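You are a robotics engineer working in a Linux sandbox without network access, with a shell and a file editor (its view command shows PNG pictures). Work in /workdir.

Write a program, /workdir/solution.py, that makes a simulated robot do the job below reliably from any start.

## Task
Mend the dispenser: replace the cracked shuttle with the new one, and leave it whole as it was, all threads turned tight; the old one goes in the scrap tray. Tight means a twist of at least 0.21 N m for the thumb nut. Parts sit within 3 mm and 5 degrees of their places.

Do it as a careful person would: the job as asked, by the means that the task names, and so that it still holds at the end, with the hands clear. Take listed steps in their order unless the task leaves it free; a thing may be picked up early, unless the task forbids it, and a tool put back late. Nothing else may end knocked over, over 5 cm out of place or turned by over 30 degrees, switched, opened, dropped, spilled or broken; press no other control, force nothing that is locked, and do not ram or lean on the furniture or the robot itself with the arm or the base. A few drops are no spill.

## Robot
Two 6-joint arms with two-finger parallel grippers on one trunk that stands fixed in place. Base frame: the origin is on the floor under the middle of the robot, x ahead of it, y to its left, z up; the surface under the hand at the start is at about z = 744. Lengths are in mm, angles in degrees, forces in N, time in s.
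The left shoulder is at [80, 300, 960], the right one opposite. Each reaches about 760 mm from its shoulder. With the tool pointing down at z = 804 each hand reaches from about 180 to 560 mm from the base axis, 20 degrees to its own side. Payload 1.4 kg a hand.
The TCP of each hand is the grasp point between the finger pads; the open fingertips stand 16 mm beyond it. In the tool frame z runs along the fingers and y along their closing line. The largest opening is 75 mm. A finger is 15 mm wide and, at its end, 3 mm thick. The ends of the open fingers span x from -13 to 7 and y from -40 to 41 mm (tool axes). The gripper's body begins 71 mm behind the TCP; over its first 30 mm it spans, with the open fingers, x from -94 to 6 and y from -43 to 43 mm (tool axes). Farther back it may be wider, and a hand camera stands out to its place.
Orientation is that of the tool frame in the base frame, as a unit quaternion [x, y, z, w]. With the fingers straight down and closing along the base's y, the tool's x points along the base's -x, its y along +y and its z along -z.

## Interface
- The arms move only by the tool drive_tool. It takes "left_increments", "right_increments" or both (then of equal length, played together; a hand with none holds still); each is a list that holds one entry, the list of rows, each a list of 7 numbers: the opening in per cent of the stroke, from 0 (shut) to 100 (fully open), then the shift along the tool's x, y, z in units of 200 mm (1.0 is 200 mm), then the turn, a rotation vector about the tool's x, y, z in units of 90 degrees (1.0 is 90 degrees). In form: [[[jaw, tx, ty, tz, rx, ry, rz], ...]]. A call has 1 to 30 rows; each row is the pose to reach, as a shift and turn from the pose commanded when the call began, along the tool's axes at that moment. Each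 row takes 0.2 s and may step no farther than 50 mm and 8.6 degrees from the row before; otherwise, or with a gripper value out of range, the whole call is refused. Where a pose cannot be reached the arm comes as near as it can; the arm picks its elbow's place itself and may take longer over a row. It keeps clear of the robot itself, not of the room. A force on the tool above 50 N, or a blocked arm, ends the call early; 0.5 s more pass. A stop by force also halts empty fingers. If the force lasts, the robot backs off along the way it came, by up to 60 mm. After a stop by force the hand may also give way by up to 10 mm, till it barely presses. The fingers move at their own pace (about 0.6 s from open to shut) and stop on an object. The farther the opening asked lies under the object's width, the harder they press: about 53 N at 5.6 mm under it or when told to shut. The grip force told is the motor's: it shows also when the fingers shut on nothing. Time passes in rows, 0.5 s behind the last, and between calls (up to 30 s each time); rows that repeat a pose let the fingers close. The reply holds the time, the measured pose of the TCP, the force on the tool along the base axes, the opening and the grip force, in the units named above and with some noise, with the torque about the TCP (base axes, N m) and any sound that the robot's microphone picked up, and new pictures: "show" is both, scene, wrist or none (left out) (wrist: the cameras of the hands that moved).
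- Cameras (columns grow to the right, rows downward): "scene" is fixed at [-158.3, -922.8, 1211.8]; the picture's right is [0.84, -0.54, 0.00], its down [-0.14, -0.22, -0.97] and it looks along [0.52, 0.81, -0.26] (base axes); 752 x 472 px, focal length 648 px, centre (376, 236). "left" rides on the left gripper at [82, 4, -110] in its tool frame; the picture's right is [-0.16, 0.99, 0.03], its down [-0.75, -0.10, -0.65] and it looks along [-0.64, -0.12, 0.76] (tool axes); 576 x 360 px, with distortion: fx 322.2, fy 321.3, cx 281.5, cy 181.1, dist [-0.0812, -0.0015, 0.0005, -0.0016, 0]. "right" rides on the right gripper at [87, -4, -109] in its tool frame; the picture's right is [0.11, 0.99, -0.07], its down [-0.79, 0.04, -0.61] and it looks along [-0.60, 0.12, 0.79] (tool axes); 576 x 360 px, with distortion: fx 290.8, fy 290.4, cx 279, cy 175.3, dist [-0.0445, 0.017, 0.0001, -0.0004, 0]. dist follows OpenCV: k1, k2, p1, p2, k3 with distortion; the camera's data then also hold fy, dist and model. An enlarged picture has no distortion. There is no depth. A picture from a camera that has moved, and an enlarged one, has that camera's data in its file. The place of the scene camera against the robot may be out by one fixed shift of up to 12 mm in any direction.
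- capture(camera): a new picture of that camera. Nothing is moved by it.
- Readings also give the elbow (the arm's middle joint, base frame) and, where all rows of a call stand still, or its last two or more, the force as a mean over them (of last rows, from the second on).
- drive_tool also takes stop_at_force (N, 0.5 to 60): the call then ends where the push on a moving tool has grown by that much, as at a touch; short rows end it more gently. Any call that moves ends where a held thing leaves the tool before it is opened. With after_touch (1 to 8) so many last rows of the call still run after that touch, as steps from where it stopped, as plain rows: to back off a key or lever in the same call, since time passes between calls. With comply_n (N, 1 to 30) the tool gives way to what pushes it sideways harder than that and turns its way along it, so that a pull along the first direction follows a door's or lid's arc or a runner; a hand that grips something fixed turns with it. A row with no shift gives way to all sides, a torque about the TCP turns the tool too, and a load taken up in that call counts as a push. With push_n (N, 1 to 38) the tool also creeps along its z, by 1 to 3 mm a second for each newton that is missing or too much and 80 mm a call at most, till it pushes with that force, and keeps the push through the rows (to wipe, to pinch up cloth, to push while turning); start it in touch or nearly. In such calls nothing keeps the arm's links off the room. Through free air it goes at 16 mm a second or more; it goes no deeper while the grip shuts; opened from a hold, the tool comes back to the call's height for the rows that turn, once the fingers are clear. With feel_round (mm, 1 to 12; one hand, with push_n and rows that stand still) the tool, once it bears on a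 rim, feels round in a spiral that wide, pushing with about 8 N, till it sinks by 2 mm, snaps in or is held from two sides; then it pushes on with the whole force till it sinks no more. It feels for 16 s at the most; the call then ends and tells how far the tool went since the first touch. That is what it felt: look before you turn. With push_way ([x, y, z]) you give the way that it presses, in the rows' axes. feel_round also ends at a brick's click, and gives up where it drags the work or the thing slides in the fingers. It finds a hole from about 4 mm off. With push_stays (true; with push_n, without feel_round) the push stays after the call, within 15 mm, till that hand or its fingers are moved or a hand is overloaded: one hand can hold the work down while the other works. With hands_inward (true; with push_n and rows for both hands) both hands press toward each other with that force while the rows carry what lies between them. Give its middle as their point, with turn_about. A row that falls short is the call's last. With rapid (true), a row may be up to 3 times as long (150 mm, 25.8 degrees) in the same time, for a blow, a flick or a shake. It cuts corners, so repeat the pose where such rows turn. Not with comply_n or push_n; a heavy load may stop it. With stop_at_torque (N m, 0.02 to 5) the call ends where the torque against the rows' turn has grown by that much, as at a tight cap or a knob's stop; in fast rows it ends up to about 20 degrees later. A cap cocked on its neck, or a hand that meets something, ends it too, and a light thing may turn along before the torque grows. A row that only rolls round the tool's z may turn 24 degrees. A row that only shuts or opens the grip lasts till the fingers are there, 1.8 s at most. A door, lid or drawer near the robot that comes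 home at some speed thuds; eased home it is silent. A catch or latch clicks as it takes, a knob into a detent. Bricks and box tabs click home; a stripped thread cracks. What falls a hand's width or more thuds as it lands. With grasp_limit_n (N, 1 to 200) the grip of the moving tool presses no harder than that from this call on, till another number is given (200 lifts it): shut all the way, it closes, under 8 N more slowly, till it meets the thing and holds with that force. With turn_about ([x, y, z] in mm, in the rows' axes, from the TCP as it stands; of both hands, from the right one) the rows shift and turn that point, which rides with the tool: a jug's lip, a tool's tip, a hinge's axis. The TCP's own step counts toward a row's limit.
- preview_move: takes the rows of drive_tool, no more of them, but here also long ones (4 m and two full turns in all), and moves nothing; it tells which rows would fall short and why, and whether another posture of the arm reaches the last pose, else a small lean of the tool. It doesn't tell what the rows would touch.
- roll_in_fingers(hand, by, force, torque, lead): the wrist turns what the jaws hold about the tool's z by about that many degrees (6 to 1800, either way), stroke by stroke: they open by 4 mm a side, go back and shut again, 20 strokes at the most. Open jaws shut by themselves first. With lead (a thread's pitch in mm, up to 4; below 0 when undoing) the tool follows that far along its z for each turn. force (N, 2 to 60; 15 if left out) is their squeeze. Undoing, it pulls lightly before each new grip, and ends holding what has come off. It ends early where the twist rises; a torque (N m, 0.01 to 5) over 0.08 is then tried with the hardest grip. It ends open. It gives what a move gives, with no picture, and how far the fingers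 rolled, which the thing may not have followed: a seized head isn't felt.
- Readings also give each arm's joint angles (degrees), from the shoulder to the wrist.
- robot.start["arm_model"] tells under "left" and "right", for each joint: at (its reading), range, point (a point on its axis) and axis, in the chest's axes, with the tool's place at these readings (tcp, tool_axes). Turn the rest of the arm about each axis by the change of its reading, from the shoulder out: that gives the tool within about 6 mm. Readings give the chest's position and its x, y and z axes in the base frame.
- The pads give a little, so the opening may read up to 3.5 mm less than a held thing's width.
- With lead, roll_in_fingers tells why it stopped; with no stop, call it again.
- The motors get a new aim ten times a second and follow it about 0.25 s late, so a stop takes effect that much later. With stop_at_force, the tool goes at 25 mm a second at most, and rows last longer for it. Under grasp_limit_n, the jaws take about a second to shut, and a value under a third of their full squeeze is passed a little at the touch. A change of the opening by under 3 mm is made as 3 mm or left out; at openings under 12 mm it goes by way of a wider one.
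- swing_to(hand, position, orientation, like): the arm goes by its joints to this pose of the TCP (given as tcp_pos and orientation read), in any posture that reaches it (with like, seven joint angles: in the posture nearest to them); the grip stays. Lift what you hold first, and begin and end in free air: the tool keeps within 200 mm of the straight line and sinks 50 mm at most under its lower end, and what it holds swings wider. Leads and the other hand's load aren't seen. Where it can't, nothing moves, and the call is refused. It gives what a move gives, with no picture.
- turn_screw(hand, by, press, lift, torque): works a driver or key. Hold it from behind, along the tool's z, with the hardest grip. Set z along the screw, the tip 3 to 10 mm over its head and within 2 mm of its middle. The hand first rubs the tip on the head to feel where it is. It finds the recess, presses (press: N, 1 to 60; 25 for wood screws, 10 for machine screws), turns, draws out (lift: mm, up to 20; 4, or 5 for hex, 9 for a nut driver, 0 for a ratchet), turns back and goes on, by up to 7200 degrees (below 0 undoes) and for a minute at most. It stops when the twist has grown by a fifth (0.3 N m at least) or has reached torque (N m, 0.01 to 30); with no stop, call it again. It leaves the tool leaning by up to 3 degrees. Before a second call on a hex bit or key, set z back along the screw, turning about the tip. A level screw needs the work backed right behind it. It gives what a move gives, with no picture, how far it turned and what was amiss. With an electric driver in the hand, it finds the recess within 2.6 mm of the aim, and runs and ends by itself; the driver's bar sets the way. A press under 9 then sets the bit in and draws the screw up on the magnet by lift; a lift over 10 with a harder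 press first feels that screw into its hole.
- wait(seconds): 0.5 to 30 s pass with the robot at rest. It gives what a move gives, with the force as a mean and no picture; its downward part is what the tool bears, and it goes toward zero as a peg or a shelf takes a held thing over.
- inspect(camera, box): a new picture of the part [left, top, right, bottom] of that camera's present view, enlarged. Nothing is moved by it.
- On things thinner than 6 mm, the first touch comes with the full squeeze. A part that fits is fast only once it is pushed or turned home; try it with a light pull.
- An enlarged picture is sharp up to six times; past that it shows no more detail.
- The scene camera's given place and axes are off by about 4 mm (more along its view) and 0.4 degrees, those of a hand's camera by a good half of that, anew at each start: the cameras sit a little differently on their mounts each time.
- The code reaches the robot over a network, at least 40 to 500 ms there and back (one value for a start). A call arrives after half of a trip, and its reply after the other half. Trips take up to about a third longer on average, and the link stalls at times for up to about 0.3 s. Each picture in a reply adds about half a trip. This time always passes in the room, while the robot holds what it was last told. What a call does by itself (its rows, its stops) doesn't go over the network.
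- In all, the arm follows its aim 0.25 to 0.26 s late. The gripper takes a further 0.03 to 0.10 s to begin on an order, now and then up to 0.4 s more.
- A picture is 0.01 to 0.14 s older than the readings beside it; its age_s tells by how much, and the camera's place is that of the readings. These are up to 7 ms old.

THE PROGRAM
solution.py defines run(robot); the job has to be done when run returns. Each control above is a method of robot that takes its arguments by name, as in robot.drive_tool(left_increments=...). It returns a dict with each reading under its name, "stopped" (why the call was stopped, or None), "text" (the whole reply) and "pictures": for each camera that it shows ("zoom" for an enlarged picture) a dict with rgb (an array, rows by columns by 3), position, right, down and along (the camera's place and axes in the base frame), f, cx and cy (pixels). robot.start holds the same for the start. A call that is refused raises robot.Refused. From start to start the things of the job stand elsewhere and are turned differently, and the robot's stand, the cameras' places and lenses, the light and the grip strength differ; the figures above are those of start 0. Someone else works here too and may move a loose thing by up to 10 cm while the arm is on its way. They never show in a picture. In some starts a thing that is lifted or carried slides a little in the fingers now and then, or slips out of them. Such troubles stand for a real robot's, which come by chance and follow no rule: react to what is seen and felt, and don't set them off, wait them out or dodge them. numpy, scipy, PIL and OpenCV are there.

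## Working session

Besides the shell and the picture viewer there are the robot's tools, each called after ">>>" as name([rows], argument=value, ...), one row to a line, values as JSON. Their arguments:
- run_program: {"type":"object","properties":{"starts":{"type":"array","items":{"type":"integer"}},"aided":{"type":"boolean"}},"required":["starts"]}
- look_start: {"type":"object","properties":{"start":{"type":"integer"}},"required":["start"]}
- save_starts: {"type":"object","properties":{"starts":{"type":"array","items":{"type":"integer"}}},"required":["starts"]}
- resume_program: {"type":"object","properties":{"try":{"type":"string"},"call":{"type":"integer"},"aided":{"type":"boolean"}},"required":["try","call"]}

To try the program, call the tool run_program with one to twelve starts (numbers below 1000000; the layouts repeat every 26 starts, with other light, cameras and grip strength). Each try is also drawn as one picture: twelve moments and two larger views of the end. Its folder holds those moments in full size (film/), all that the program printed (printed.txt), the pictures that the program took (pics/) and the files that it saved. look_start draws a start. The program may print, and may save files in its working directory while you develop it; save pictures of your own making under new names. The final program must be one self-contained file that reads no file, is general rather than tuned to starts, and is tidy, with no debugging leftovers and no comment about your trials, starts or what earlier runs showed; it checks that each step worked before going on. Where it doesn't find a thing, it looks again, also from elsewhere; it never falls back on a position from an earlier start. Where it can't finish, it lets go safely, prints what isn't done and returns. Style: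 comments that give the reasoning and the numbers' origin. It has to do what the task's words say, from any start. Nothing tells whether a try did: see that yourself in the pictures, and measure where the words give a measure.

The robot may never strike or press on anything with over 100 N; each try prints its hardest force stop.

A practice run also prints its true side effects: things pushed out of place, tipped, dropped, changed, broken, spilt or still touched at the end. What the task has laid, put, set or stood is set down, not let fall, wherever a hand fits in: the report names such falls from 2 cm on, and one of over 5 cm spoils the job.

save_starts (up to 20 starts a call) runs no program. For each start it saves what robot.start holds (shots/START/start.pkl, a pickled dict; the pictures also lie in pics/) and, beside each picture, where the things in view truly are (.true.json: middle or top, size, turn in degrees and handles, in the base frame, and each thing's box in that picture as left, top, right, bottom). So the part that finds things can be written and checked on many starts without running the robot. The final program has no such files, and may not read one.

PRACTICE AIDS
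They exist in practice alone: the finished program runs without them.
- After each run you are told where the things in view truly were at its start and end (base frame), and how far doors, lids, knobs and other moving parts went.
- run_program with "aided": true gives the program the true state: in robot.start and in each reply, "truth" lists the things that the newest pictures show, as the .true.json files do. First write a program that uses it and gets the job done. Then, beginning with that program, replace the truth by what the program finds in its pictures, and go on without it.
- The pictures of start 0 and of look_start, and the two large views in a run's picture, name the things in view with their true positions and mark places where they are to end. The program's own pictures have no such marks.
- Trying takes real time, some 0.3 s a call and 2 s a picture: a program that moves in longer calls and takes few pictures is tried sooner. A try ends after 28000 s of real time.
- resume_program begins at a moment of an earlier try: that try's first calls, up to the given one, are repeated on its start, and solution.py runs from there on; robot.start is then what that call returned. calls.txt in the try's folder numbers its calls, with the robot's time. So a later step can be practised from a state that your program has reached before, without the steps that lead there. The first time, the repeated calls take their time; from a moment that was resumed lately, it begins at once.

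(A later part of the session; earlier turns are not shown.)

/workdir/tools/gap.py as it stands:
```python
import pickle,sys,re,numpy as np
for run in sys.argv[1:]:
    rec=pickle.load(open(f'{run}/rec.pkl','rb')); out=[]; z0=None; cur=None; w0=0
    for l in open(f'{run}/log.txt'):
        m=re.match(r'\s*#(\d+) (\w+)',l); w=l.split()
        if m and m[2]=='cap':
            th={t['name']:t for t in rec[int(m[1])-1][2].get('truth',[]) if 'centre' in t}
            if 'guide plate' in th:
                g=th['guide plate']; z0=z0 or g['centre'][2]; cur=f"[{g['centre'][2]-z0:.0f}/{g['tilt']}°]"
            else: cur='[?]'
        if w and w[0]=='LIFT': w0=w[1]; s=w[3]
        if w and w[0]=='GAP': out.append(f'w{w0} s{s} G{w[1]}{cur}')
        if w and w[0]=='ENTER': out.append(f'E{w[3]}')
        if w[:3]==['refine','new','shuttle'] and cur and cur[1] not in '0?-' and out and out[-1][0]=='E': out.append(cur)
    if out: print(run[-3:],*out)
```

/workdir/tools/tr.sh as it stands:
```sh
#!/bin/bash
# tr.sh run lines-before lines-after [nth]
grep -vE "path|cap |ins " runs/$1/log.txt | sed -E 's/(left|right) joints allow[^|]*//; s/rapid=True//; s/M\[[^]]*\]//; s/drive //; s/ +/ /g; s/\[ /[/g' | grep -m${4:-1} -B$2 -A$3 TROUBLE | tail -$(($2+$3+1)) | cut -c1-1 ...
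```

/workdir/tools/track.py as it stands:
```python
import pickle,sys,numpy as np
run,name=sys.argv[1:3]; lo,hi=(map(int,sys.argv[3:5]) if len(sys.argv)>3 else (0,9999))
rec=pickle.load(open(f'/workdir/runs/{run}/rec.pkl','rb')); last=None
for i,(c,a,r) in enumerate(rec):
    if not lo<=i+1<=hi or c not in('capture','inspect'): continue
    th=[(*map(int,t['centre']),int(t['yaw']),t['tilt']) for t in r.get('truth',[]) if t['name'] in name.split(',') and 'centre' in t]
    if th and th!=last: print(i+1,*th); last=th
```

>>> run_program(starts=[108,110,112,116,111,118,119,120,121,122,123,124], aided=true)

```text
start 108: the program ran to its end; ended at 1719 s after 729 calls; force stops 0; side effects: none; picture: runs/022_start108/film.png
truly, at the start (base frame, mm): dispenser base middle [465.0, 187.0, 820.0], turned -77.0 degrees; shuttle middle [391.0, -6.0, 751.0], turned 35.0 degrees; guide plate middle [471.0, 188.0, 809.0], turned -77.0 degrees; pink hopper cone middle [471.0, 188.0, 818.0], turned -77.0 degrees; hopper tube middle [471.0, 188.0, 849.0], turned -77.0 degrees; top plate middle [471.0, 188.0, 896.0], turned -77.0 degrees; thumb nut middle [459.0, 239.0, 901.0], turned -77.0 degrees; thumb nut middle [483.0, 138.0, 901.0], turned -77.0 degrees; cracked shuttle middle [474.0, 189.0, 803.0], turned -77.0 degrees; scrap tray top [478.0, -242.0, 739.0], turned -105.0 degrees; scrap tray middle [478.0, -242.0, 749.0], turned -105.0 degrees; folded pink t-shirt middle [393.0, -677.0, 765.0], turned -94.0 degrees; dispenser leaflet middle [764.0, -125.0, 874.0], turned -95.0 degrees; folded pink t-shirt middle [397.0, -685.0, 745.0], turned -96.0 degrees; spinner leaflet middle [805.0, 314.0, 874.0], turned 85.0 degrees
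truly, at the end (base frame, mm): dispenser base middle [464.0, 186.0, 820.0], turned -75.0 degrees; shuttle middle [473.0, 188.0, 803.0], turned -74.0 degrees; guide plate middle [470.0, 188.0, 809.0], turned -75.0 degrees; pink hopper cone middle [470.0, 188.0, 818.0], turned -74.0 degrees; hopper tube middle [470.0, 188.0, 849.0], turned -75.0 degrees; top plate middle [470.0, 188.0, 896.0], turned -75.0 degrees; thumb nut middle [456.0, 238.0, 901.0], turned -18.0 degrees; thumb nut middle [483.0, 138.0, 901.0], turned -11.0 degrees; cracked shuttle middle [460.0, -243.0, 755.0], turned -94.0 degrees; scrap tray top [473.0, -226.0, 739.0], turned -94.0 degrees; scrap tray middle [473.0, -226.0, 749.0], turned -94.0 degrees; folded pink t-shirt middle [393.0, -677.0, 765.0], turned -94.0 degrees; folded pink t-shirt middle [397.0, -685.0, 745.0], turned -96.0 degrees
Trouble in scrapping the cracked shuttle: the cracked shuttle isn't seen lying flat in the scrap tray.
Trouble in scrapping the cracked shuttle: the fingers shut to 18 mm, which isn't the cracked shuttle.
Trouble in scrapping the cracked shuttle: the fingers shut to 19 mm, which isn't the cracked shuttle.
Trouble in scrapping the cracked shuttle: the cracked shuttle isn't where it was.
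Trouble in fitting the new shuttle: the new shuttle doesn't go into the channel.
Trouble in fitting the new shuttle: the new shuttle doesn't go into the channel.
Trouble in fitting the new shuttle: the new shuttle doesn't go into the channel.
Done; size 1.034 real 3888

start 110: the program ran to its end; ended at 994 s after 426 calls; force stops 0; side effects: none; picture: runs/022_start110/film.png
truly, at the start (base frame, mm): dispenser base middle [536.0, 95.0, 812.0], turned -64.0 degrees; shuttle middle [355.0, 50.0, 748.0], turned -162.0 degrees; guide plate middle [541.0, 97.0, 801.0], turned -64.0 degrees; pink hopper cone middle [541.0, 97.0, 810.0], turned -64.0 degrees; hopper tube middle [541.0, 97.0, 839.0], turned -64.0 degrees; top plate middle [541.0, 97.0, 882.0], turned -64.0 degrees; thumb nut middle [519.0, 140.0, 887.0], turned -64.0 degrees; thumb nut middle [562.0, 54.0, 887.0], turned -64.0 degrees; cracked shuttle middle [543.0, 98.0, 796.0], turned -64.0 degrees; scrap tray top [476.0, -212.0, 737.0], turned -99.0 degrees; scrap tray middle [476.0, -212.0, 748.0], turned -99.0 degrees
truly, at the end (base frame, mm): dispenser base middle [511.0, 103.0, 812.0], turned -67.0 degrees; shuttle middle [515.0, 105.0, 796.0], turned -68.0 degrees; guide plate middle [517.0, 106.0, 801.0], turned -67.0 degrees; pink hopper cone middle [516.0, 106.0, 810.0], turned -67.0 degrees; hopper tube middle [516.0, 106.0, 839.0], turned -67.0 degrees; top plate middle [516.0, 106.0, 882.0], turned -68.0 degrees; thumb nut middle [498.0, 149.0, 887.0], turned -31.0 degrees; thumb nut middle [535.0, 61.0, 887.0], turned 27.0 degrees; cracked shuttle middle [460.0, -205.0, 751.0], turned -98.0 degrees; scrap tray top [476.0, -212.0, 737.0], turned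 -99.0 degrees; scrap tray middle [476.0, -212.0, 748.0], turned -99.0 degrees; folded pink t-shirt middle [486.0, -633.0, 763.0], turned -84.0 degrees; folded pink t-shirt middle [491.0, -640.0, 743.0], turned -87.0 degrees
Done; size 0.957 real 1653

start 112: the program ran to its end; ended at 885 s after 430 calls; force stops 0; side effects: none; picture: runs/022_start112/film.png
truly, at the start (base frame, mm): dispenser base middle [453.0, 181.0, 827.0], turned -63.0 degrees; shuttle middle [396.0, 0.0, 757.0], turned -149.0 degrees; guide plate middle [458.0, 184.0, 815.0], turned -63.0 degrees; pink hopper cone middle [458.0, 184.0, 825.0], turned -63.0 degrees; hopper tube middle [458.0, 184.0, 856.0], turned -63.0 degrees; top plate middle [458.0, 184.0, 903.0], turned -63.0 degrees; thumb nut middle [434.0, 231.0, 909.0], turned -63.0 degrees; thumb nut middle [482.0, 138.0, 909.0], turned -63.0 degrees; cracked shuttle middle [461.0, 186.0, 809.0], turned -63.0 degrees; scrap tray top [406.0, -152.0, 745.0], turned -108.0 degrees; scrap tray middle [406.0, -152.0, 756.0], turned -108.0 degrees; folded pink t-shirt middle [319.0, -586.0, 771.0], turned -94.0 degrees; kit leaflet middle [616.0, -521.0, 877.0], turned 70.0 degrees; folded pink t-shirt middle [322.0, -593.0, 751.0], turned -97.0 degrees; spinner leaflet middle [736.0, 403.0, 877.0], turned 85.0 degrees; dispenser leaflet middle [692.0, -35.0, 877.0], turned -95.0 degrees
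truly, at the end (base frame, mm): dispenser base middle [452.0, 182.0, 827.0], turned -62.0 degrees; shuttle middle [460.0, 186.0, 809.0], turned -62.0 degrees; guide plate middle [458.0, 185.0, 815.0], turned -62.0 degrees; pink hopper cone middle [457.0, 185.0, 825.0], turned -62.0 degrees; hopper tube middle [457.0, 185.0, 856.0], turned -62.0 degrees; top plate middle [457.0, 185.0, 903.0], turned -62.0 degrees; thumb nut middle [433.0, 231.0, 909.0], turned -36.0 degrees; thumb nut middle [481.0, 138.0, 909.0], turned -45.0 degrees; cracked shuttle middle [402.0, -162.0, 761.0], turned -107.0 degrees; scrap tray top [406.0, -152.0, 745.0], turned -108.0 degrees; folded pink t-shirt middle [319.0, -586.0, 771.0], turned -94.0 degrees; folded pink t-shirt middle [322.0, -593.0, 751.0], turned -97.0 degrees; scrap tray middle [406.0, -152.0, 756.0], turned -108.0 degrees
Done; size 1.04 real 1640

start 116: the program ran to its end; ended at 270 s after 118 calls; force stops 0; side effects: none; picture: runs/022_start116/film.png
truly, at the start (base frame, mm): dispenser base middle [405.0, 291.0, 811.0], turned -101.0 degrees; shuttle middle [353.0, 110.0, 748.0], turned 133.0 degrees; guide plate middle [410.0, 290.0, 800.0], turned -101.0 degrees; pink hopper cone middle [410.0, 290.0, 809.0], turned -101.0 degrees; hopper tube middle [410.0, 290.0, 837.0], turned -101.0 degrees; top plate middle [410.0, 290.0, 880.0], turned -101.0 degrees; thumb nut middle [420.0, 336.0, 885.0], turned -101.0 degrees; thumb nut middle [401.0, 244.0, 885.0], turned -101.0 degrees; cracked shuttle middle [413.0, 289.0, 795.0], turned -101.0 degrees; scrap tray top [399.0, -139.0, 738.0], turned -106.0 degrees; scrap tray middle [399.0, -139.0, 750.0], turned -106.0 degrees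; folded pink t-shirt middle [331.0, -562.0, 764.0], turned -91.0 degrees; folded pink t-shirt middle [335.0, -569.0, 744.0], turned -94.0 degrees; kit leaflet middle [657.0, -464.0, 872.0], turned 94.0 degrees; dispenser leaflet middle [676.0, 8.0, 872.0], turned -92.0 degrees
truly, at the end (base frame, mm): dispenser base middle [419.0, 300.0, 811.0], turned -116.0 degrees; shuttle middle [353.0, 110.0, 748.0], turned 133.0 degrees; guide plate middle [423.0, 298.0, 800.0], turned -116.0 degrees; pink hopper cone middle [424.0, 298.0, 809.0], turned -116.0 degrees; hopper tube middle [424.0, 299.0, 837.0], turned -118.0 degrees; top plate middle [422.0, 297.0, 885.0], turned -116.0 degrees; thumb nut middle [423.0, 316.0, 893.0], turned 161.0 degrees; thumb nut middle [401.0, 275.0, 884.0], turned 146.0 degrees; cracked shuttle middle [426.0, 297.0, 795.0], turned -116.0 degrees; scrap tray top [399.0, -139.0, 738.0], turned -106.0 degrees; folded pink t-shirt middle [331.0, -562.0, 764.0], turned -91.0 degrees; folded pink t-shirt middle [335.0, -569.0, 744.0], turned -94.0 degrees; scrap tray middle [399.0, -139.0, 750.0], turned -106.0 degrees
Trouble in scrapping the cracked shuttle: something holds the left arm up.
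Trouble in scrapping the cracked shuttle: something holds the left arm up.
Trouble in scrapping the cracked shuttle: something holds the left arm up.
Trouble in scrapping the cracked shuttle: something holds the left arm up.
Trouble in scrapping the cracked shuttle: something holds the left arm up.
Not done scrapping the cracked shuttle

start 111: the program ran to its end; ended at 656 s after 324 calls; force stops 0; side effects: none; picture: runs/022_start111/film.png
truly, at the start (base frame, mm): dispenser base middle [532.0, 144.0, 824.0], turned -91.0 degrees; shuttle middle [482.0, -33.0, 754.0], turned -140.0 degrees; guide plate middle [537.0, 144.0, 812.0], turned -91.0 degrees; pink hopper cone middle [537.0, 144.0, 822.0], turned -91.0 degrees; hopper tube middle [537.0, 144.0, 853.0], turned -91.0 degrees; top plate middle [537.0, 144.0, 901.0], turned -91.0 degrees; thumb nut middle [539.0, 196.0, 907.0], turned -91.0 degrees; thumb nut middle [536.0, 91.0, 907.0], turned -91.0 degrees; cracked shuttle middle [541.0, 144.0, 806.0], turned -91.0 degrees; scrap tray top [514.0, -184.0, 741.0], turned -102.0 degrees; scrap tray middle [514.0, -184.0, 752.0], turned -102.0 degrees; folded pink t-shirt middle [482.0, -597.0, 768.0], turned -89.0 degrees; folded pink t-shirt middle [486.0, -605.0, 748.0], turned -92.0 degrees; kit leaflet middle [766.0, -482.0, 876.0], turned 103.0 degrees; spinner leaflet middle [817.0, 422.0, 876.0], turned 89.0 degrees
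truly, at the end (base frame, mm): dispenser base middle [528.0, 143.0, 824.0], turned -93.0 degrees; shuttle middle [397.0, -284.0, 754.0], turned -163.0 degrees; guide plate middle [534.0, 143.0, 812.0], turned -93.0 degrees; pink hopper cone middle [534.0, 143.0, 822.0], turned -93.0 degrees; hopper tube middle [534.0, 143.0, 853.0], turned -93.0 degrees; top plate middle [533.0, 142.0, 901.0], turned -92.0 degrees; thumb nut middle [533.0, 173.0, 907.0], turned -165.0 degrees; thumb nut middle [532.0, 116.0, 907.0], turned 166.0 degrees; cracked shuttle middle [515.0, -173.0, 757.0], turned -102.0 degrees; scrap tray top [515.0, -184.0, 741.0], turned -102.0 degrees; folded pink t-shirt middle [482.0, -597.0, 768.0], turned -89.0 degrees; folded pink t-shirt middle [486.0, -605.0, 748.0], turned -92.0 degrees; scrap tray middle [515.0, -184.0, 752.0], turned -102.0 degrees
Trouble in fitting the new shuttle: the new shuttle lies otherwise than it seemed.
Trouble in fitting the new shuttle: the dispenser isn't seen where it was.
Trouble in fitting the new shuttle: the new shuttle lies otherwise than it seemed.
Trouble in fitting the new shuttle: the new shuttle lies otherwise than it seemed.
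Trouble in fitting the new shuttle: the new shuttle doesn't go into the channel.
Not done fitting the new shuttle

start 118: the program ran to its end; ended at 965 s after 479 calls; force stops 0; side effects: mend shuttle is still touched; picture: runs/022_start118/film.png
truly, at the start (base frame, mm): dispenser base middle [457.0, 240.0, 825.0], turned -174.0 degrees; shuttle middle [416.0, 52.0, 757.0], turned 97.0 degrees; guide plate middle [458.0, 234.0, 814.0], turned -174.0 degrees; pink hopper cone middle [458.0, 234.0, 823.0], turned -174.0 degrees; hopper tube middle [458.0, 234.0, 853.0], turned -174.0 degrees; top plate middle [458.0, 234.0, 899.0], turned -174.0 degrees; thumb nut middle [509.0, 240.0, 905.0], turned -174.0 degrees; thumb nut middle [407.0, 228.0, 905.0], turned -174.0 degrees; cracked shuttle middle [458.0, 231.0, 808.0], turned -174.0 degrees; scrap tray top [458.0, -101.0, 745.0], turned -110.0 degrees; folded pink t-shirt middle [364.0, -532.0, 771.0], turned -94.0 degrees; folded pink t-shirt middle [367.0, -539.0, 751.0], turned -96.0 degrees; scrap tray middle [458.0, -101.0, 756.0], turned -110.0 degrees; kit leaflet middle [648.0, -426.0, 875.0], turned 130.0 degrees
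truly, at the end (base frame, mm): dispenser base middle [439.0, 226.0, 825.0], turned -172.0 degrees; shuttle middle [308.0, 407.0, 988.0], turned 114.0 degrees; guide plate middle [440.0, 220.0, 814.0], turned -171.0 degrees; pink hopper cone middle [440.0, 220.0, 823.0], turned -171.0 degrees; hopper tube middle [440.0, 219.0, 853.0], turned -173.0 degrees; top plate middle [440.0, 220.0, 899.0], turned -172.0 degrees; thumb nut middle [466.0, 224.0, 905.0], turned 94.0 degrees; thumb nut middle [413.0, 216.0, 905.0], turned 98.0 degrees; cracked shuttle middle [458.0, -115.0, 760.0], turned -110.0 degrees; scrap tray top [458.0, -101.0, 745.0], turned -110.0 degrees; folded pink t-shirt middle [364.0, -532.0, 771.0], turned -94.0 degrees; folded pink t-shirt middle [367.0, -539.0, 751.0], turned -96.0 degrees; kit leaflet middle [648.0, -426.0, 875.0], turned 130.0 degrees; scrap tray middle [458.0, -101.0, 756.0], turned -110.0 degrees
Trouble in fitting the new shuttle: the new shuttle sticks 75 mm from home.
Trouble in fitting the new shuttle: the new shuttle isn't where it was.
Trouble in fitting the new shuttle: the new shuttle doesn't go into the channel.
Trouble in fitting the new shuttle: the new shuttle doesn't go into the channel.
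Trouble in fitting the new shuttle: the new shuttle doesn't go into the channel.
Not done fitting the new shuttle

start 119: the program ran to its end; ended at 835 s after 378 calls; force stops 0; side effects: none; picture: runs/022_start119/film.png
truly, at the start (base frame, mm): dispenser base middle [405.0, 115.0, 826.0], turned -54.0 degrees; shuttle middle [506.0, -22.0, 762.0], turned -46.0 degrees; guide plate middle [409.0, 119.0, 815.0], turned -54.0 degrees; pink hopper cone middle [409.0, 119.0, 824.0], turned -54.0 degrees; hopper tube middle [409.0, 119.0, 852.0], turned -54.0 degrees; top plate middle [409.0, 119.0, 895.0], turned -54.0 degrees; thumb nut middle [381.0, 157.0, 900.0], turned -54.0 degrees; thumb nut middle [437.0, 80.0, 900.0], turned -54.0 degrees; cracked shuttle middle [411.0, 120.0, 810.0], turned -54.0 degrees; scrap tray top [649.0, -70.0, 752.0], turned -53.0 degrees; spinner leaflet middle [425.0, 547.0, 886.0], turned 135.0 degrees; dispenser leaflet middle [732.0, 232.0, 886.0], turned -45.0 degrees; scrap tray middle [649.0, -70.0, 763.0], turned -53.0 degrees; price sign middle [536.0, 658.0, 779.0], turned 123.0 degrees
truly, at the end (base frame, mm): dispenser base middle [384.0, 121.0, 826.0], turned -56.0 degrees; shuttle middle [391.0, 126.0, 810.0], turned -56.0 degrees; guide plate middle [389.0, 123.0, 815.0], turned -56.0 degrees; pink hopper cone middle [389.0, 123.0, 824.0], turned -56.0 degrees; hopper tube middle [389.0, 124.0, 852.0], turned -58.0 degrees; top plate middle [389.0, 124.0, 895.0], turned -56.0 degrees; thumb nut middle [362.0, 163.0, 900.0], turned -15.0 degrees; thumb nut middle [415.0, 84.0, 900.0], turned -14.0 degrees; cracked shuttle middle [648.0, -64.0, 766.0], turned -53.0 degrees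; scrap tray top [649.0, -70.0, 752.0], turned -53.0 degrees; spinner leaflet middle [425.0, 547.0, 886.0], turned 135.0 degrees
Done; size 0.948 real 1490

start 120: the program ran to its end; ended at 580 s after 289 calls; force stops 0; side effects: none; picture: runs/022_start120/film.png
truly, at the start (base frame, mm): dispenser base middle [522.0, 196.0, 818.0], turned -61.0 degrees; shuttle middle [469.0, -54.0, 751.0], turned 78.0 degrees; guide plate middle [527.0, 198.0, 807.0], turned -61.0 degrees; pink hopper cone middle [527.0, 198.0, 817.0], turned -61.0 degrees; hopper tube middle [527.0, 198.0, 846.0], turned -61.0 degrees; top plate middle [527.0, 198.0, 891.0], turned -61.0 degrees; thumb nut middle [502.0, 242.0, 897.0], turned -61.0 degrees; thumb nut middle [551.0, 154.0, 897.0], turned -61.0 degrees; cracked shuttle middle [529.0, 200.0, 801.0], turned -61.0 degrees; scrap tray top [532.0, -173.0, 740.0], turned -77.0 degrees; scrap tray middle [532.0, -173.0, 751.0], turned -77.0 degrees; folded pink t-shirt middle [546.0, -582.0, 766.0], turned -83.0 degrees; folded pink t-shirt middle [551.0, -588.0, 746.0], turned -86.0 degrees; spinner leaflet middle [769.0, 468.0, 868.0], turned 96.0 degrees
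truly, at the end (base frame, mm): dispenser base middle [519.0, 195.0, 818.0], turned -61.0 degrees; shuttle middle [442.0, 148.0, 770.0], turned -61.0 degrees; guide plate middle [524.0, 198.0, 807.0], turned -60.0 degrees; pink hopper cone middle [524.0, 198.0, 817.0], turned -61.0 degrees; hopper tube middle [525.0, 198.0, 846.0], turned -61.0 degrees; top plate middle [525.0, 198.0, 891.0], turned -61.0 degrees; thumb nut middle [512.0, 223.0, 897.0], turned 61.0 degrees; thumb nut middle [539.0, 174.0, 897.0], turned 168.0 degrees; cracked shuttle middle [515.0, -168.0, 755.0], turned -75.0 degrees; scrap tray top [532.0, -173.0, 740.0], turned -78.0 degrees; folded pink t-shirt middle [546.0, -582.0, 766.0], turned -83.0 degrees
Trouble in fitting the new shuttle: the new shuttle doesn't go into the channel.
Trouble in fitting the new shuttle: the new shuttle isn't where it was.
Trouble in fitting the new shuttle: the new shuttle isn't where it was.
Trouble in fitting the new shuttle: the new shuttle isn't where it was.
Trouble in fitting the new shuttle: the new shuttle isn't where it was.
Not done fitting the new shuttle

start 121: the program ran to its end; ended at 471 s after 176 calls; force stops 0; side effects: none; picture: runs/022_start121/film.png
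truly, at the start (base frame, mm): dispenser base middle [434.0, 78.0, 824.0], turned -106.0 degrees; shuttle middle [532.0, -74.0, 752.0], turned -75.0 degrees; guide plate middle [440.0, 76.0, 812.0], turned -106.0 degrees; pink hopper cone middle [440.0, 76.0, 822.0], turned -106.0 degrees; hopper tube middle [440.0, 76.0, 853.0], turned -106.0 degrees; top plate middle [440.0, 76.0, 901.0], turned -106.0 degrees; thumb nut middle [454.0, 128.0, 907.0], turned -106.0 degrees; thumb nut middle [426.0, 25.0, 907.0], turned -106.0 degrees; cracked shuttle middle [443.0, 75.0, 805.0], turned -106.0 degrees; scrap tray top [642.0, -152.0, 740.0], turned -51.0 degrees; spinner leaflet middle [402.0, 483.0, 872.0], turned 135.0 degrees; scrap tray middle [642.0, -152.0, 751.0], turned -51.0 degrees; price sign middle [520.0, 609.0, 770.0], turned 149.0 degrees; dispenser leaflet middle [710.0, 169.0, 872.0], turned -45.0 degrees
truly, at the end (base frame, mm): dispenser base middle [430.0, 81.0, 824.0], turned -107.0 degrees; shuttle middle [532.0, -74.0, 752.0], turned -75.0 degrees; guide plate middle [436.0, 78.0, 812.0], turned -106.0 degrees; pink hopper cone middle [435.0, 78.0, 822.0], turned -107.0 degrees; hopper tube middle [436.0, 78.0, 853.0], turned -106.0 degrees; top plate middle [436.0, 78.0, 901.0], turned -106.0 degrees; thumb nut middle [445.0, 107.0, 907.0], turned 133.0 degrees; thumb nut middle [429.0, 51.0, 907.0], turned 131.0 degrees; cracked shuttle middle [435.0, -159.0, 752.0], turned -145.0 degrees; scrap tray top [642.0, -152.0, 740.0], turned -51.0 degrees; spinner leaflet middle [402.0, 483.0, 872.0], turned 135.0 degrees; price sign middle [520.0, 609.0, 770.0], turned 149.0 degrees
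Trouble in scrapping the cracked shuttle: no arm can take the cracked shuttle as it is needed.
Trouble in scrapping the cracked shuttle: no arm can take the cracked shuttle as it is needed.
Trouble in scrapping the cracked shuttle: no arm can take the cracked shuttle as it is needed.
Trouble in scrapping the cracked shuttle: no arm can take the cracked shuttle as it is needed.
Trouble in scrapping the cracked shuttle: no arm can take the cracked shuttle as it is needed.
Not done scrapping the cracked shuttle

start 122: the program ran to its end; ended at 482 s after 221 calls; force stops 0; side effects: mend cracked is still touched; picture: runs/022_start122/film.png
truly, at the start (base frame, mm): dispenser base middle [529.0, 231.0, 820.0], turned -165.0 degrees; shuttle middle [567.0, 72.0, 757.0], turned 130.0 degrees; guide plate middle [530.0, 226.0, 809.0], turned -165.0 degrees; pink hopper cone middle [530.0, 226.0, 818.0], turned -165.0 degrees; hopper tube middle [530.0, 226.0, 846.0], turned -165.0 degrees; top plate middle [530.0, 226.0, 887.0], turned -165.0 degrees; thumb nut middle [575.0, 238.0, 893.0], turned -165.0 degrees; thumb nut middle [485.0, 214.0, 893.0], turned -165.0 degrees; cracked shuttle middle [531.0, 223.0, 804.0], turned -165.0 degrees; scrap tray top [516.0, -92.0, 748.0], turned -127.0 degrees; scrap tray middle [516.0, -92.0, 759.0], turned -127.0 degrees; folded pink t-shirt middle [503.0, -608.0, 773.0], turned -86.0 degrees; folded pink t-shirt middle [508.0, -615.0, 753.0], turned -89.0 degrees
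truly, at the end (base frame, mm): dispenser base middle [522.0, 234.0, 820.0], turned -161.0 degrees; shuttle middle [567.0, 72.0, 757.0], turned 130.0 degrees; guide plate middle [524.0, 229.0, 809.0], turned -162.0 degrees; pink hopper cone middle [524.0, 229.0, 818.0], turned -162.0 degrees; hopper tube middle [524.0, 229.0, 846.0], turned -162.0 degrees; top plate middle [524.0, 229.0, 888.0], turned -162.0 degrees; thumb nut middle [547.0, 238.0, 893.0], turned -93.0 degrees; thumb nut middle [499.0, 222.0, 893.0], turned -93.0 degrees; cracked shuttle middle [252.0, 389.0, 1024.0], turned -65.0 degrees; scrap tray top [507.0, -89.0, 748.0], turned -126.0 degrees; folded pink t-shirt middle [503.0, -608.0, 773.0], turned -86.0 degrees; folded pink t-shirt middle [508.0, -615.0, 753.0], turned -89.0 degrees
Trouble in taking off the first nut: the left arm stopped: stopped in row 13 (left hand): the held thing left the tool; the commanded pose is now the measured one.
Trouble in scrapping the cracked shuttle: the cracked shuttle lies otherwise than it seemed.
Trouble in scrapping the cracked shuttle: the cracked shuttle lies otherwise than it seemed.
Trouble in scrapping the cracked shuttle: the cracked shuttle lies otherwise than it seemed.
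Trouble in scrapping the cracked shuttle: the cracked shuttle meets something on its way down.
Trouble in scrapping the cracked shuttle: the cracked shuttle meets something on its way down.
Not done scrapping the cracked shuttle

start 123: the program ran to its end; ended at 663 s after 266 calls; force stops 0; side effects: mend nut on the floor; mend shuttle is still touched; mend guide is still touched; picture: runs/022_start123/film.png
truly, at the start (base frame, mm): dispenser base middle [530.0, 145.0, 825.0], turned -85.0 degrees; shuttle middle [562.0, -81.0, 760.0], turned -91.0 degrees; guide plate middle [536.0, 146.0, 814.0], turned -85.0 degrees; pink hopper cone middle [536.0, 146.0, 823.0], turned -85.0 degrees; hopper tube middle [536.0, 146.0, 851.0], turned -85.0 degrees; top plate middle [536.0, 146.0, 894.0], turned -85.0 degrees; thumb nut middle [532.0, 193.0, 900.0], turned -85.0 degrees; thumb nut middle [539.0, 98.0, 900.0], turned -85.0 degrees; cracked shuttle middle [538.0, 146.0, 808.0], turned -85.0 degrees; scrap tray top [550.0, -239.0, 750.0], turned -88.0 degrees; scrap tray middle [550.0, -239.0, 760.0], turned -88.0 degrees; folded pink t-shirt middle [498.0, -658.0, 776.0], turned -88.0 degrees; folded pink t-shirt middle [503.0, -665.0, 756.0], turned -90.0 degrees; spinner leaflet middle [801.0, 372.0, 884.0], turned 91.0 degrees
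truly, at the end (base frame, mm): dispenser base middle [261.0, 388.0, 959.0], turned 26.0 degrees; shuttle middle [297.0, -401.0, 988.0], turned -113.0 degrees; guide plate middle [267.0, 399.0, 979.0], turned 24.0 degrees; pink hopper cone middle [389.0, 260.0, 758.0], turned 164.0 degrees; hopper tube middle [527.0, 176.0, 770.0], turned -121.0 degrees; top plate middle [467.0, 29.0, 763.0], turned -13.0 degrees; thumb nut middle [259.0, -225.0, 13.0], turned -126.0 degrees; thumb nut middle [503.0, 63.0, 758.0], turned -1.0 degrees; cracked shuttle middle [548.0, -253.0, 764.0], turned -87.0 degrees; scrap tray top [550.0, -239.0, 750.0], turned -88.0 degrees; scrap tray middle [550.0, -239.0, 760.0], turned -88.0 degrees; folded pink t-shirt middle [498.0, -658.0, 776.0], turned -88.0 degrees
Trouble in fitting the new shuttle: the new shuttle lies otherwise than it seemed.
Trouble in fitting the new shuttle: the left arm can't reach [533. 188. 834.].
Trouble in fitting the new shuttle: the left arm can't reach [531. 233. 855.].
Trouble in fitting the new shuttle: the dispenser isn't seen where it was.
Trouble in fitting the new shuttle: the dispenser isn't seen where it was.
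Not done fitting the new shuttle

start 124: the program ran to its end; ended at 868 s after 392 calls; force stops 0; side effects: none; picture: runs/022_start124/film.png
truly, at the start (base frame, mm): dispenser base middle [530.0, 122.0, 818.0], turned -93.0 degrees; shuttle middle [487.0, -36.0, 753.0], turned 77.0 degrees; guide plate middle [535.0, 122.0, 807.0], turned -93.0 degrees; pink hopper cone middle [535.0, 122.0, 817.0], turned -93.0 degrees; hopper tube middle [535.0, 122.0, 845.0], turned -93.0 degrees; top plate middle [535.0, 122.0, 889.0], turned -93.0 degrees; thumb nut middle [537.0, 171.0, 895.0], turned -93.0 degrees; thumb nut middle [533.0, 73.0, 895.0], turned -93.0 degrees; cracked shuttle middle [538.0, 122.0, 802.0], turned -93.0 degrees; scrap tray top [476.0, -214.0, 742.0], turned -98.0 degrees; scrap tray middle [476.0, -214.0, 753.0], turned -98.0 degrees; folded pink t-shirt middle [424.0, -636.0, 768.0], turned -91.0 degrees; folded pink t-shirt middle [428.0, -643.0, 748.0], turned -94.0 degrees; spinner leaflet middle [789.0, 373.0, 877.0], turned 88.0 degrees; dispenser leaflet middle [769.0, -66.0, 877.0], turned -92.0 degrees; kit leaflet middle [776.0, -509.0, 877.0], turned 87.0 degrees
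truly, at the end (base frame, mm): dispenser base middle [522.0, 121.0, 818.0], turned -92.0 degrees; shuttle middle [530.0, 121.0, 802.0], turned -91.0 degrees; guide plate middle [528.0, 121.0, 807.0], turned -92.0 degrees; pink hopper cone middle [528.0, 121.0, 816.0], turned -93.0 degrees; hopper tube middle [528.0, 121.0, 845.0], turned -90.0 degrees; top plate middle [528.0, 121.0, 889.0], turned -92.0 degrees; thumb nut middle [528.0, 170.0, 895.0], turned -11.0 degrees; thumb nut middle [526.0, 72.0, 895.0], turned -71.0 degrees; cracked shuttle middle [485.0, -203.0, 757.0], turned -98.0 degrees; scrap tray top [476.0, -214.0, 742.0], turned -98.0 degrees; folded pink t-shirt middle [424.0, -636.0, 768.0], turned -91.0 degrees; scrap tray middle [476.0, -214.0, 753.0], turned -98.0 degrees; folded pink t-shirt middle [428.0, -643.0, 748.0], turned -94.0 degrees
Trouble in fitting the new shuttle: the new shuttle lies otherwise than it seemed.
Trouble in fitting the new shuttle: the new shuttle lies otherwise than it seemed.
Done; size 0.972 real 1399
```

```bash
cd /workdir && python3 tools/gap.py runs/022_* | cut -c1-700; bash tools/tr.sh 022_start120 75 12 | grep -v "glide miss" | cut -c1-110 | head -70
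```

```text
108 w3.49 s5.49 G0.52[15/0°] w3.77 s5.5 G-0.22[16/1°] E-4.71 w3.77 s5.5 G-0.91[16/1°] E1.05 w3.77 s5.5 G0.07[15/1°] E-6.3 w3.77 s5.5 G-1.42[15/1°] E-6.24 w3.37 s5.64 G0.93[14/2°] E2.83 w3.37 s5.64 G1.96[14/1°] E-4.43 w3.47 s5.57 G-0.95[15/1°] E-4.3 w3.69 s5.47 G-0.49[16/1°] E-4.91 w3.69 s5.47 G-1.84[15/1°] E-5.27 w3.69 s5.6 G1.12[13/1°] E-5.1 w3.69 s5.61 G0.3[14/1°] E-5.88 w3.69 s5.61 G1.33[14/1°] E-5.43 w3.83 s5.57 G1.04[15/0°] E-5.44 w3.57 s5.54 G0.62[15/1°] E-5.27 w3.65 s5.51 G-0.94[16/1°] E-4.02 w3.65 s5.51 G-1.99[16/1°] E-4.36 w3.67 s5.58 G2.09[14/1°] E-5.24 w3.92 s5.54 G0.65[15/1°] E-4.38 w3.92 s5.54 G1.6[15/1°] E-4.51 w3.92 s5.52 G0.13[16/1°] E-2.55 w3.92 s5.52 G0.13[16/1°] E-2.62 w3.
110 w2.75 s6.59 G1.09[14/1°] w2.78 s6.57 G1.6[14/1°] E10.23 [15/1°]
111 w4.72 s9.89 G0.83[16/0°] w5.1 s9.99 G0.17[16/0°] E4.35 w5.1 s9.99 G1.12[16/0°] E3.77 w5.16 s10.0 G-0.71[18/0°] E3.73 w5.16 s10.0 G-0.91[18/0°] E2.5 w5.16 s10.0 G-1.18[18/0°] E0.83 w5.01 s10.0 G-0.1[17/0°] E1.37 w5.01 s10.0 G-0.03[17/0°] E1.46
112 w3.93 s5.3 G-0.99[17/0°] w4.21 s5.32 G1.72[15/1°] E-1.32 w4.49 s5.3 G-0.11[16/1°] E8.31 [17/1°]
118 w3.34 s9.52 G0.97[15/1°] w3.64 s9.59 G0.48[15/1°] E7.42 w3.5 s9.41 G0.39[16/0°] E-2.63 w3.5 s9.41 G0.3[16/0°] E-1.2 w3.5 s9.41 G1.54[15/1°] E-1.21 w3.5 s9.41 G0.55[16/1°] E-0.88 w3.5 s9.41 G-0.2[15/1°] E1.07 w3.5 s9.41 G0.2[15/1°] E1.38 w3.5 s9.41 G0.31[15/1°] E1.02 w3.46 s9.38 G0.44[15/1°] E-1.31 w3.46 s9.38 G0.37[15/1°] E-0.27 w3.46 s9.38 G0.15[15/1°] E-0.21 w3.46 s9.38 G0.5[15/1°] E-0.57 w3.46 s9.38 G0.89[14/1°] E0.18 w3.46 s9.38 G1.07[14/1°] E-0.39 w3.46 s9.39 G0.55[15/0°] E0.08 w3.63 s9.56 G1.11[15/0°] E-2.37 w3.63 s9.56 G0.03[16/1°] E-2.93 w3.63 s9.56 G0.23[16/0°] E-2.49 w3.63 s9.56 G0.57[15/0°] E-1.63 w3.63 s9.56 G0.76[15/0°] E-2.81 w3.63 s9.56 G0.91[15/0°]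 E-2.31 w3.63 s9.56 G1.1
119 w2.05 s6.02 G0.44[15/1°] w2.07 s6.0 G-0.26[15/1°] E5.41 w2.07 s6.0 G0.01[15/1°] E-0.2 w2.07 s6.0 G0.08[15/1°] E5.78 [15/1°]
120 w3.12 s6.0 G1.47[14/1°] w3.0 s6.05 G2.06[14/1°] E5.17 w3.14 s6.05 G-0.39[16/1°] E4.7 w3.14 s6.05 G-1.41[16/1°] E5.47 w3.14 s5.99 G-0.93[15/1°] E4.88 w3.14 s5.99 G0.58[15/1°] E3.22 w3.14 s5.99 G0.97[15/1°] E5.45 w3.14 s5.99 G0.24[15/1°] E3.37
121 w4.28 s9.04 G0.67[16/1°]
122 w3.19 s12.32 G-0.08[15/0°]
123 w3.32 s6.43 G2.72[12/3°] w3.33 s6.45 G2.1[13/3°] E-1.85 w3.33 s6.58 G0.74[11/5°] E-2.43 w3.33 s6.58 G2.91[11/5°] E0.43 w3.33 s6.6 G1.84[13/6°] E-0.54 w3.33 s6.83 G2.61[12/4°] E-2.63 w3.63 s6.87 G2.55[10/6°] E-0.67 w3.63 s6.83 G3.36[12/6°]
124 w2.83 s6.21 G0.06[15/1°] w3.08 s6.17 G1.69[14/1°] E3.33 w3.08 s6.19 G0.89[15/0°] E0.69 w3.08 s6.19 G6.22[14/0°] E9.64 [21/3°]
 ENTER 0.8 2.5 5.47
 #230 R 7r t456.0 p[387.2,122.6,813.6] F[0.1,-0.7,-0.7] w31.5 g54.1 
 #231 R 6r t457.8 p[388.5,125.5,818.3] F[-0.3,-0.6,-1.5] w31.5 g53.9 
 #232 R 7r t459.7 p[389.4,126.0,819.1] F[1.9,2.9,-1.4] w31.5 g54.2 
 #233 R 8r t461.9 p[387.7,124.3,815.4] F[-0.2,-0.4,-1.0] w31.5 g53.9 
 look right 0.75 res [2.59 -3.32 1.23 -0.27 0.73 1. ] moved [1.69 1. ]
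 refine hopper 0.52 [-0.54 -0. 0.07 -0. 0.39 -0. ]
 GAP -0.93 0.44
 refine new shuttle 0.73 [-0.58 -0.24 -0.24 0.05 0.08 0.17]
 #236 R 6r t464.7 p[391.4,125.1,816.1] F[-4.5,-5.2,0.2] w31.5 g53.7 
 #237 R 6r t466.5 p[390.7,125.7,815.9] F[-2.8,-3.7,-1.3] w31.5 g54.3 
 NOSE [0.47 -4.53 3.01]
 #238 R 11r t469.3 p[398.4,131.2,818.9] F[-4.2,-3.4,2.0] w31.5 g54.0 
 ENTER 0 3.5 4.88
 #239 R 7r t471.2 p[386.9,127.2,813.1] F[0.5,-0.6,-0.3] w31.5 g54.1 
 #240 R 6r t473.0 p[387.0,125.4,814.0] F[0.0,1.0,-0.6] w31.5 g54.0 
 look right 0.75 res [1.62 -2.58 2.41 -0.87 1.16 1.06] moved [0.73 1.06]
 refine hopper 0.62 [1.92 0.05 -1.57 0.04 -1.29 0. ]
 GAP 0.58 1.18
 refine new shuttle 0.73 [-0.02 0.02 0.04 0.05 0.03 0.01]
 #243 R 6r t475.8 p[390.1,127.0,815.3] F[4.0,5.8,-2.2] w31.5 g54.1 
 #244 R 6r t477.6 p[392.6,125.8,813.2] F[-1.4,-2.4,-1.4] w31.5 g54.0 
 #245 R 7r t479.5 p[391.4,126.8,814.8] F[0.0,-1.5,-1.0] w31.5 g54.0 
 #246 R 8r t481.7 p[389.9,128.3,813.3] F[-0.9,-0.2,-0.3] w31.5 g54.3 
 NOSE [-3.18 -4.39 1.73]
 #247 R 11r t484.4 p[397.5,130.8,810.7] F[-1.9,-1.9,0.6] w31.5 g54.0 
 ENTER -1.6 2 3.22
 #248 R 7r t486.4 p[389.8,119.9,811.5] F[-2.2,-3.7,0.3] w31.5 g54.1 
 #249 R 6r t488.2 p[390.6,123.2,813.6] F[-0.7,0.0,-1.3] w31.5 g54.3 
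 look right 0.78 res [2.23 -2.65 1.13 -0.18 0.7 1.02] moved [1.08 1.02]
 refine hopper 0.44 [-0.25 -0.03 -0.46 -0.02 -0.06 0. ]
 GAP 0.97 1.24
 refine new shuttle 0.75 [0.05 0.06 -0.02 -0.01 -0.04 -0.02]
 #252 R 6r t491.0 p[391.7,126.5,816.2] F[0.9,1.0,-3.0] w31.5 g54.3 
 #253 R 6r t492.8 p[392.0,124.0,814.2] F[3.8,3.3,-2.1] w31.5 g53.9 
 NOSE [1.73 -4.24 0.8 ]
 #254 R 11r t495.5 p[400.6,128.5,813.6] F[-1.1,-0.7,0.2] w31.5 g54.3 
 ENTER 1.6 2 5.45
 #255 R 7r t497.5 p[388.6,123.6,812.0] F[0.8,2.0,-1.2] w31.5 g53.8 
 #256 R 6r t499.2 p[389.2,123.7,813.9] F[3.0,3.5,-2.3] w31.5 g54.1 
 look right 0.76 res [1.72 -2.51 1.37 -0.49 0.82 0.84] moved [0.95 0.84]
 refine hopper 0.5 [-0.84 -0. 0.8 -0. 0.65 -0. ]
 GAP 0.24 0.67
 refine new shuttle 0.75 [-0.02 -0.11 0.02 0. -0. 0.01]
 #259 R 6r t502.0 p[392.0,124.5,814.7] F[-3.0,-4.1,-1.6] w31.5 g53.5 
 #260 R 6r t503.7 p[391.3,126.5,814.5] F[2.6,4.0,-1.6] w31.5 g54.0 
 #261 R 7r t505.7 p[392.2,126.2,813.1] F[2.6,5.1,-2.7] w31.5 g54.3 
 NOSE [-0.48 -3.41 0.26]
 #262 R 11r t508.4 p[398.6,129.0,810.3] F[-1.6,-0.9,-0.4] w31.5 g54.3 
 ENTER 0 0.8 3.37
 TROUBLE fitting the new shuttle the new shuttle doesn't go into the channel
 #263 L 11r t511.2 p[501.2,237.3,819.1] F[-0.3,0.2,-0.2] w51.7 g53.9 
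 #264 L 2r t512.4 p[501.2,238.1,818.9] F[-0.5,-0.5,0.0] w65.5 g0.1 
 #265 L 4r t513.7 p[475.8,278.6,835.2] F[4.4,-0.3,-3.3] w65.5 g0.0 
 #266 L 14r t517.1 p[264.2,390.8,1023.7] F[1.2,-0.2,-1.7] w65.5 g0.1 
 #267 R 2r t518.2 p[397.4,129.3,809.7] F[0.2,1.6,-0.7] w50.6 g0.1 
 #268 R 3r t519.4 p[381.0,119.0,840.1] F[3.4,6.1,-2.3] w50.6 g0.0 
 EXCHANGE 1.0 left -1 66 0
 #269 R 1r t520.3 p[379.8,119.8,845.7] F[-3.2,-4.9,0.7] w50.6 g0.0 
 look right 0.73 res [2.3 -1.76 1.79 0.01 0.64 1.05] moved [1.13 1.05]
 refine new shuttle 0.4 [0.73 -2.21 0.14 -0.08 0. 0.12]
 note new shuttle 0.0 None
```

```bash
cd /workdir && for r in 108 111 118 120; do echo == $r; grep -E "EXCHANGE|PLAN|ENTER|NOSE|refine new|ins " runs/022_start$r/log.txt | awk '/EXCHANGE/{n++} n>=2' | head -16 | sed -E 's/ +/ /g' | cut -c1-110; done; cat tools/mont.py
```

```text
== 108
 EXCHANGE 0.84 left -1 66 0
 PLAN 0.72 right tilt 42.0 [ -0. -59.67 23.53] None
 refine new shuttle 0.93 [ 0.08 -0.66 0.4 1.08 0.28 -0.13]
 refine new shuttle 0.92 [ 0.33 -5.12 -4.14 -6.8 0.2 -0.1 ]
 refine new shuttle 0.94 [-0.13 5.41 5.64 6.74 0.33 -0.61]
 #233 ins right
 refine new shuttle 0.85 [ 0.91 -8.11 -4.22 -7.08 -0.34 0.31]
 NOSE [-0.28 -6.02 1.24]
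 ENTER 0 2 -4.71
 #244 ins right
 refine new shuttle 0.8 [-0.27 3.66 5.24 7.01 0.07 0.07]
 NOSE [-1.13 -3.85 1.59]
 ENTER -0.8 2.5 1.05
 #253 ins right
 refine new shuttle 0.87 [ 0.56 -6.6 -5.16 -7.98 0.32 0.09]
 NOSE [ 0.49 -6.5 0.94]
== 111
 EXCHANGE 0.94 right 1 61 0
 PLAN 0.87 left tilt 45.0 [ -0. -61.44 23.2 ] None
 EXCHANGE 0.93 left -1 56 0
 PLAN 0.7 right tilt 45.0 [ -0. -61.44 23.2 ] None
 refine new shuttle 0.62 [ 5.71 9.41 -5.58 1.47 0.6 0.4 ]
 refine new shuttle 0.72 [-0.32 -0.13 -3.01 -1.35 -0.96 0.2 ]
 refine new shuttle 0.69 [ 0.36 -0.79 -2.19 -2.7 -0.21 0.01]
 refine new shuttle 0.71 [ 0.33 1.52 1.6 1.64 0.19 -0.16]
 #205 ins right
 EXCHANGE 1.0 right 1 66 0
 PLAN 0.59 right tilt 46.13 [ -0.52 -61.4 21.57] (array([422. , 292. , 733.75]), -36.89171870245739)
 PLAN 0.91 left tilt 45.0 [ -0. -61.44 23.2 ] None
 EXCHANGE 1.0 right 1 66 0
 PLAN 0.68 left tilt 12.0 [ 0. 2.35 21.41] (array([466. , 372. , 733.75]), -155.76600947982783)
 EXCHANGE 1.0 right 1 66 0
 PLAN 0.65 left tilt 42.0 [ -0. -60.63 23.53] None
== 118
 EXCHANGE 0.6 right 1 66 0
 PLAN 0.51 right tilt 12.0 [ 0. 2.35 21.41] (array([296. , -52. , 740.55]), 176.24839970992667)
 refine new shuttle 0.79 [ 1.35 -0.59 -1.2 0.34 0.11 0.36]
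 refine new shuttle 0.85 [-0.23 0.13 1.66 -0.02 -0.27 -0.22]
 PLAN 0.71 left tilt 42.0 [ -0. -58.63 23.53] None
 refine new shuttle 0.76 [-0.25 -1.14 1.24 0.49 -0.64 0.11]
 refine new shuttle 0.86 [-0.34 3.38 -0.57 0.02 -0.06 0.44]
 refine new shuttle 0.72 [-0.19 -1.96 1.15 0.8 0.13 0.32]
 #213 ins left
 refine new shuttle 0.68 [ 0.16 0.55 2.96 2.54 0.38 -0.05]
 NOSE [ 0.88 -4.33 0.85]
 ENTER 0 2 7.42
 EXCHANGE 0.6 right 1 66 0
 refine new shuttle 0.4 [-0.24 -1.04 0.05 -0.06 -0. -0.1 ]
 EXCHANGE 0.59 right 1 66 0
 PLAN 0.39 left tilt 26.0 [-0. 6.4 21.56] (array([342. , -2. , 740.55]), -34.41801597459271)
== 120
 EXCHANGE 1.0 left -1 66 0
 PLAN 0.72 left tilt 26.0 [-0. 6.4 21.56] (array([438. , -28. , 734.25]), -16.54116272239197)
 refine new shuttle 0.9 [0.24 3.99 0.11 0.1 0.34 0.04]
 refine new shuttle 0.87 [-0.1 -0.28 1.2 0.07 0.13 0.12]
 PLAN 0.91 right tilt 42.0 [ -0. -57.93 23.53] None
 refine new shuttle 0.85 [ 0.43 1.08 -3.07 0.91 0.24 -0.09]
 refine new shuttle 0.76 [-0.29 0.96 -3.96 -3.45 0.32 0.06]
 refine new shuttle 0.83 [ 0.12 -0.42 -2.84 -2.67 0.26 -0.46]
 #208 ins right
 refine new shuttle 0.71 [-0.29 -1.54 0.23 -0.37 -0.4 -0. ]
 NOSE [ 0.61 -4. 2.02]
 ENTER 0 2 5.17
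 #217 ins right
 refine new shuttle 0.76 [ 0.62 0.14 -0.33 0.07 -0.12 -0.16]
 NOSE [-0.96 -4.45 3.2 ]
 ENTER -0.8 2.5 4.7
import sys,glob
from PIL import Image, ImageDraw
# mont.py out cols scale files...
out,cols,sc=sys.argv[1],int(sys.argv[2]),float(sys.argv[3])
fs=sys.argv[4:]
ims=[Image.open(f).convert('RGB') for f in fs]
ims=[i.resize((int(i.width*sc),int(i.height*sc)),Image.LANCZOS) for i in ims]
w=max(i.width for i in ims);h=max(i.height for i in ims)
rows=(len(ims)+cols-1)//cols
im=Image.new('RGB',(w*cols,h*rows))
d=ImageDraw.Draw(im)
for k,i in enumerate(ims):
    im.paste(i,(w*(k%cols),h*(k//cols)))
    d.text((w*(k%cols)+3,h*(k//cols)+3),'/'.join(fs[k].split('/')[-3:]).replace('pics/',''),fill=(255,255,0))
im.save(out,quality=90)
```

```bash
cd /workdir && python3 tools/track.py 022_start108 "shuttle" 200 275; echo; python3 tools/track.py 022_start118 "shuttle" 195 225; ls runs/022_start108/o02[2-5]*new* runs/022_start111/o0[23]*new* runs/022_start118/o02[0-7]*new* | tr '\n' ' '; python3 tools/mont.py /tmp/v.jpg 2 0.6 runs/022_start108/o0233_new.jpg runs/022_start108/o0244_new.jpg runs/022_start120/o0208_new.jpg runs/022_start118/o0213_new.jpg
```

```text
200 (391, -6, 751, 35, 0)
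209 (389, -6, 790, 34, 1)
211 (357, 160, 831, -77, 10)
232 (369, 167, 818, -76, 12)
243 (379, 166, 824, -76, 6)
252 (374, 164, 818, -76, 11)
263 (379, 166, 821, -75, 3)

195 (426, 361, 824, -173, 8)
212 (426, 335, 817, -173, 8)
runs/022_start108/o0233_new.jpg runs/022_start108/o0244_new.jpg runs/022_start108/o0253_new.jpg runs/022_start111/o0228_new.jpg runs/022_start111/o0232_new.jpg runs/022_start111/o0234_new.jpg runs/022_start111/o0263_new.jpg runs/022_start111/o0274_new.jpg runs/022_start111/o0281_new.jpg runs/022_start111/o0287_new.jpg runs/022_start111/o0295_new.jpg runs/022_start111/o0300_new.jpg runs/022_start111/o0307_new.jpg runs/022_start118/o0213_new.jpg runs/022_start118/o0227_new.jpg runs/022_start118/o0231_new.jpg runs/022_start118/o0234_new.jpg runs/022_start118/o0238_new.jpg runs/022_start118/o0251_new.jpg runs/022_start118/o0255_new.jpg runs/022_start118/o0263_new.jpg runs/022_start118/o0266_new.jpg runs/022_start118/o0270_new.jpg runs/022_start118/o0273_new.jpg Traceback (most recent call last):
  File "/workdir/tools/mont.py", line 6, in <module>
    ims=[Image.open(f).convert('RGB') for f in fs]
         ~~~~~~~~~~^^^
    fp = builtins.open(filename, "rb")
FileNotFoundError: [Errno 2] No such file or directory: 'runs/022_start120/o0208_new.jpg'
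```

View /tmp/v.jpg

```text
The path /tmp/v.jpg does not exist. Please provide a valid path.
```

```bash
cd /workdir && ls runs/022_start120/o02*new* | head -3; ls runs/022_start120/*.jpg | wc -l; python3 tools/mont.py /tmp/v.jpg 2 0.6 runs/022_start108/o0233_new.jpg runs/022_start108/o0244_new.jpg runs/022_start111/o0274_new.jpg runs/022_start118/o0213_new.jpg
```

```text
runs/022_start120/o0210_new.jpg
runs/022_start120/o0217_new.jpg
runs/022_start120/o0224_new.jpg
43
```

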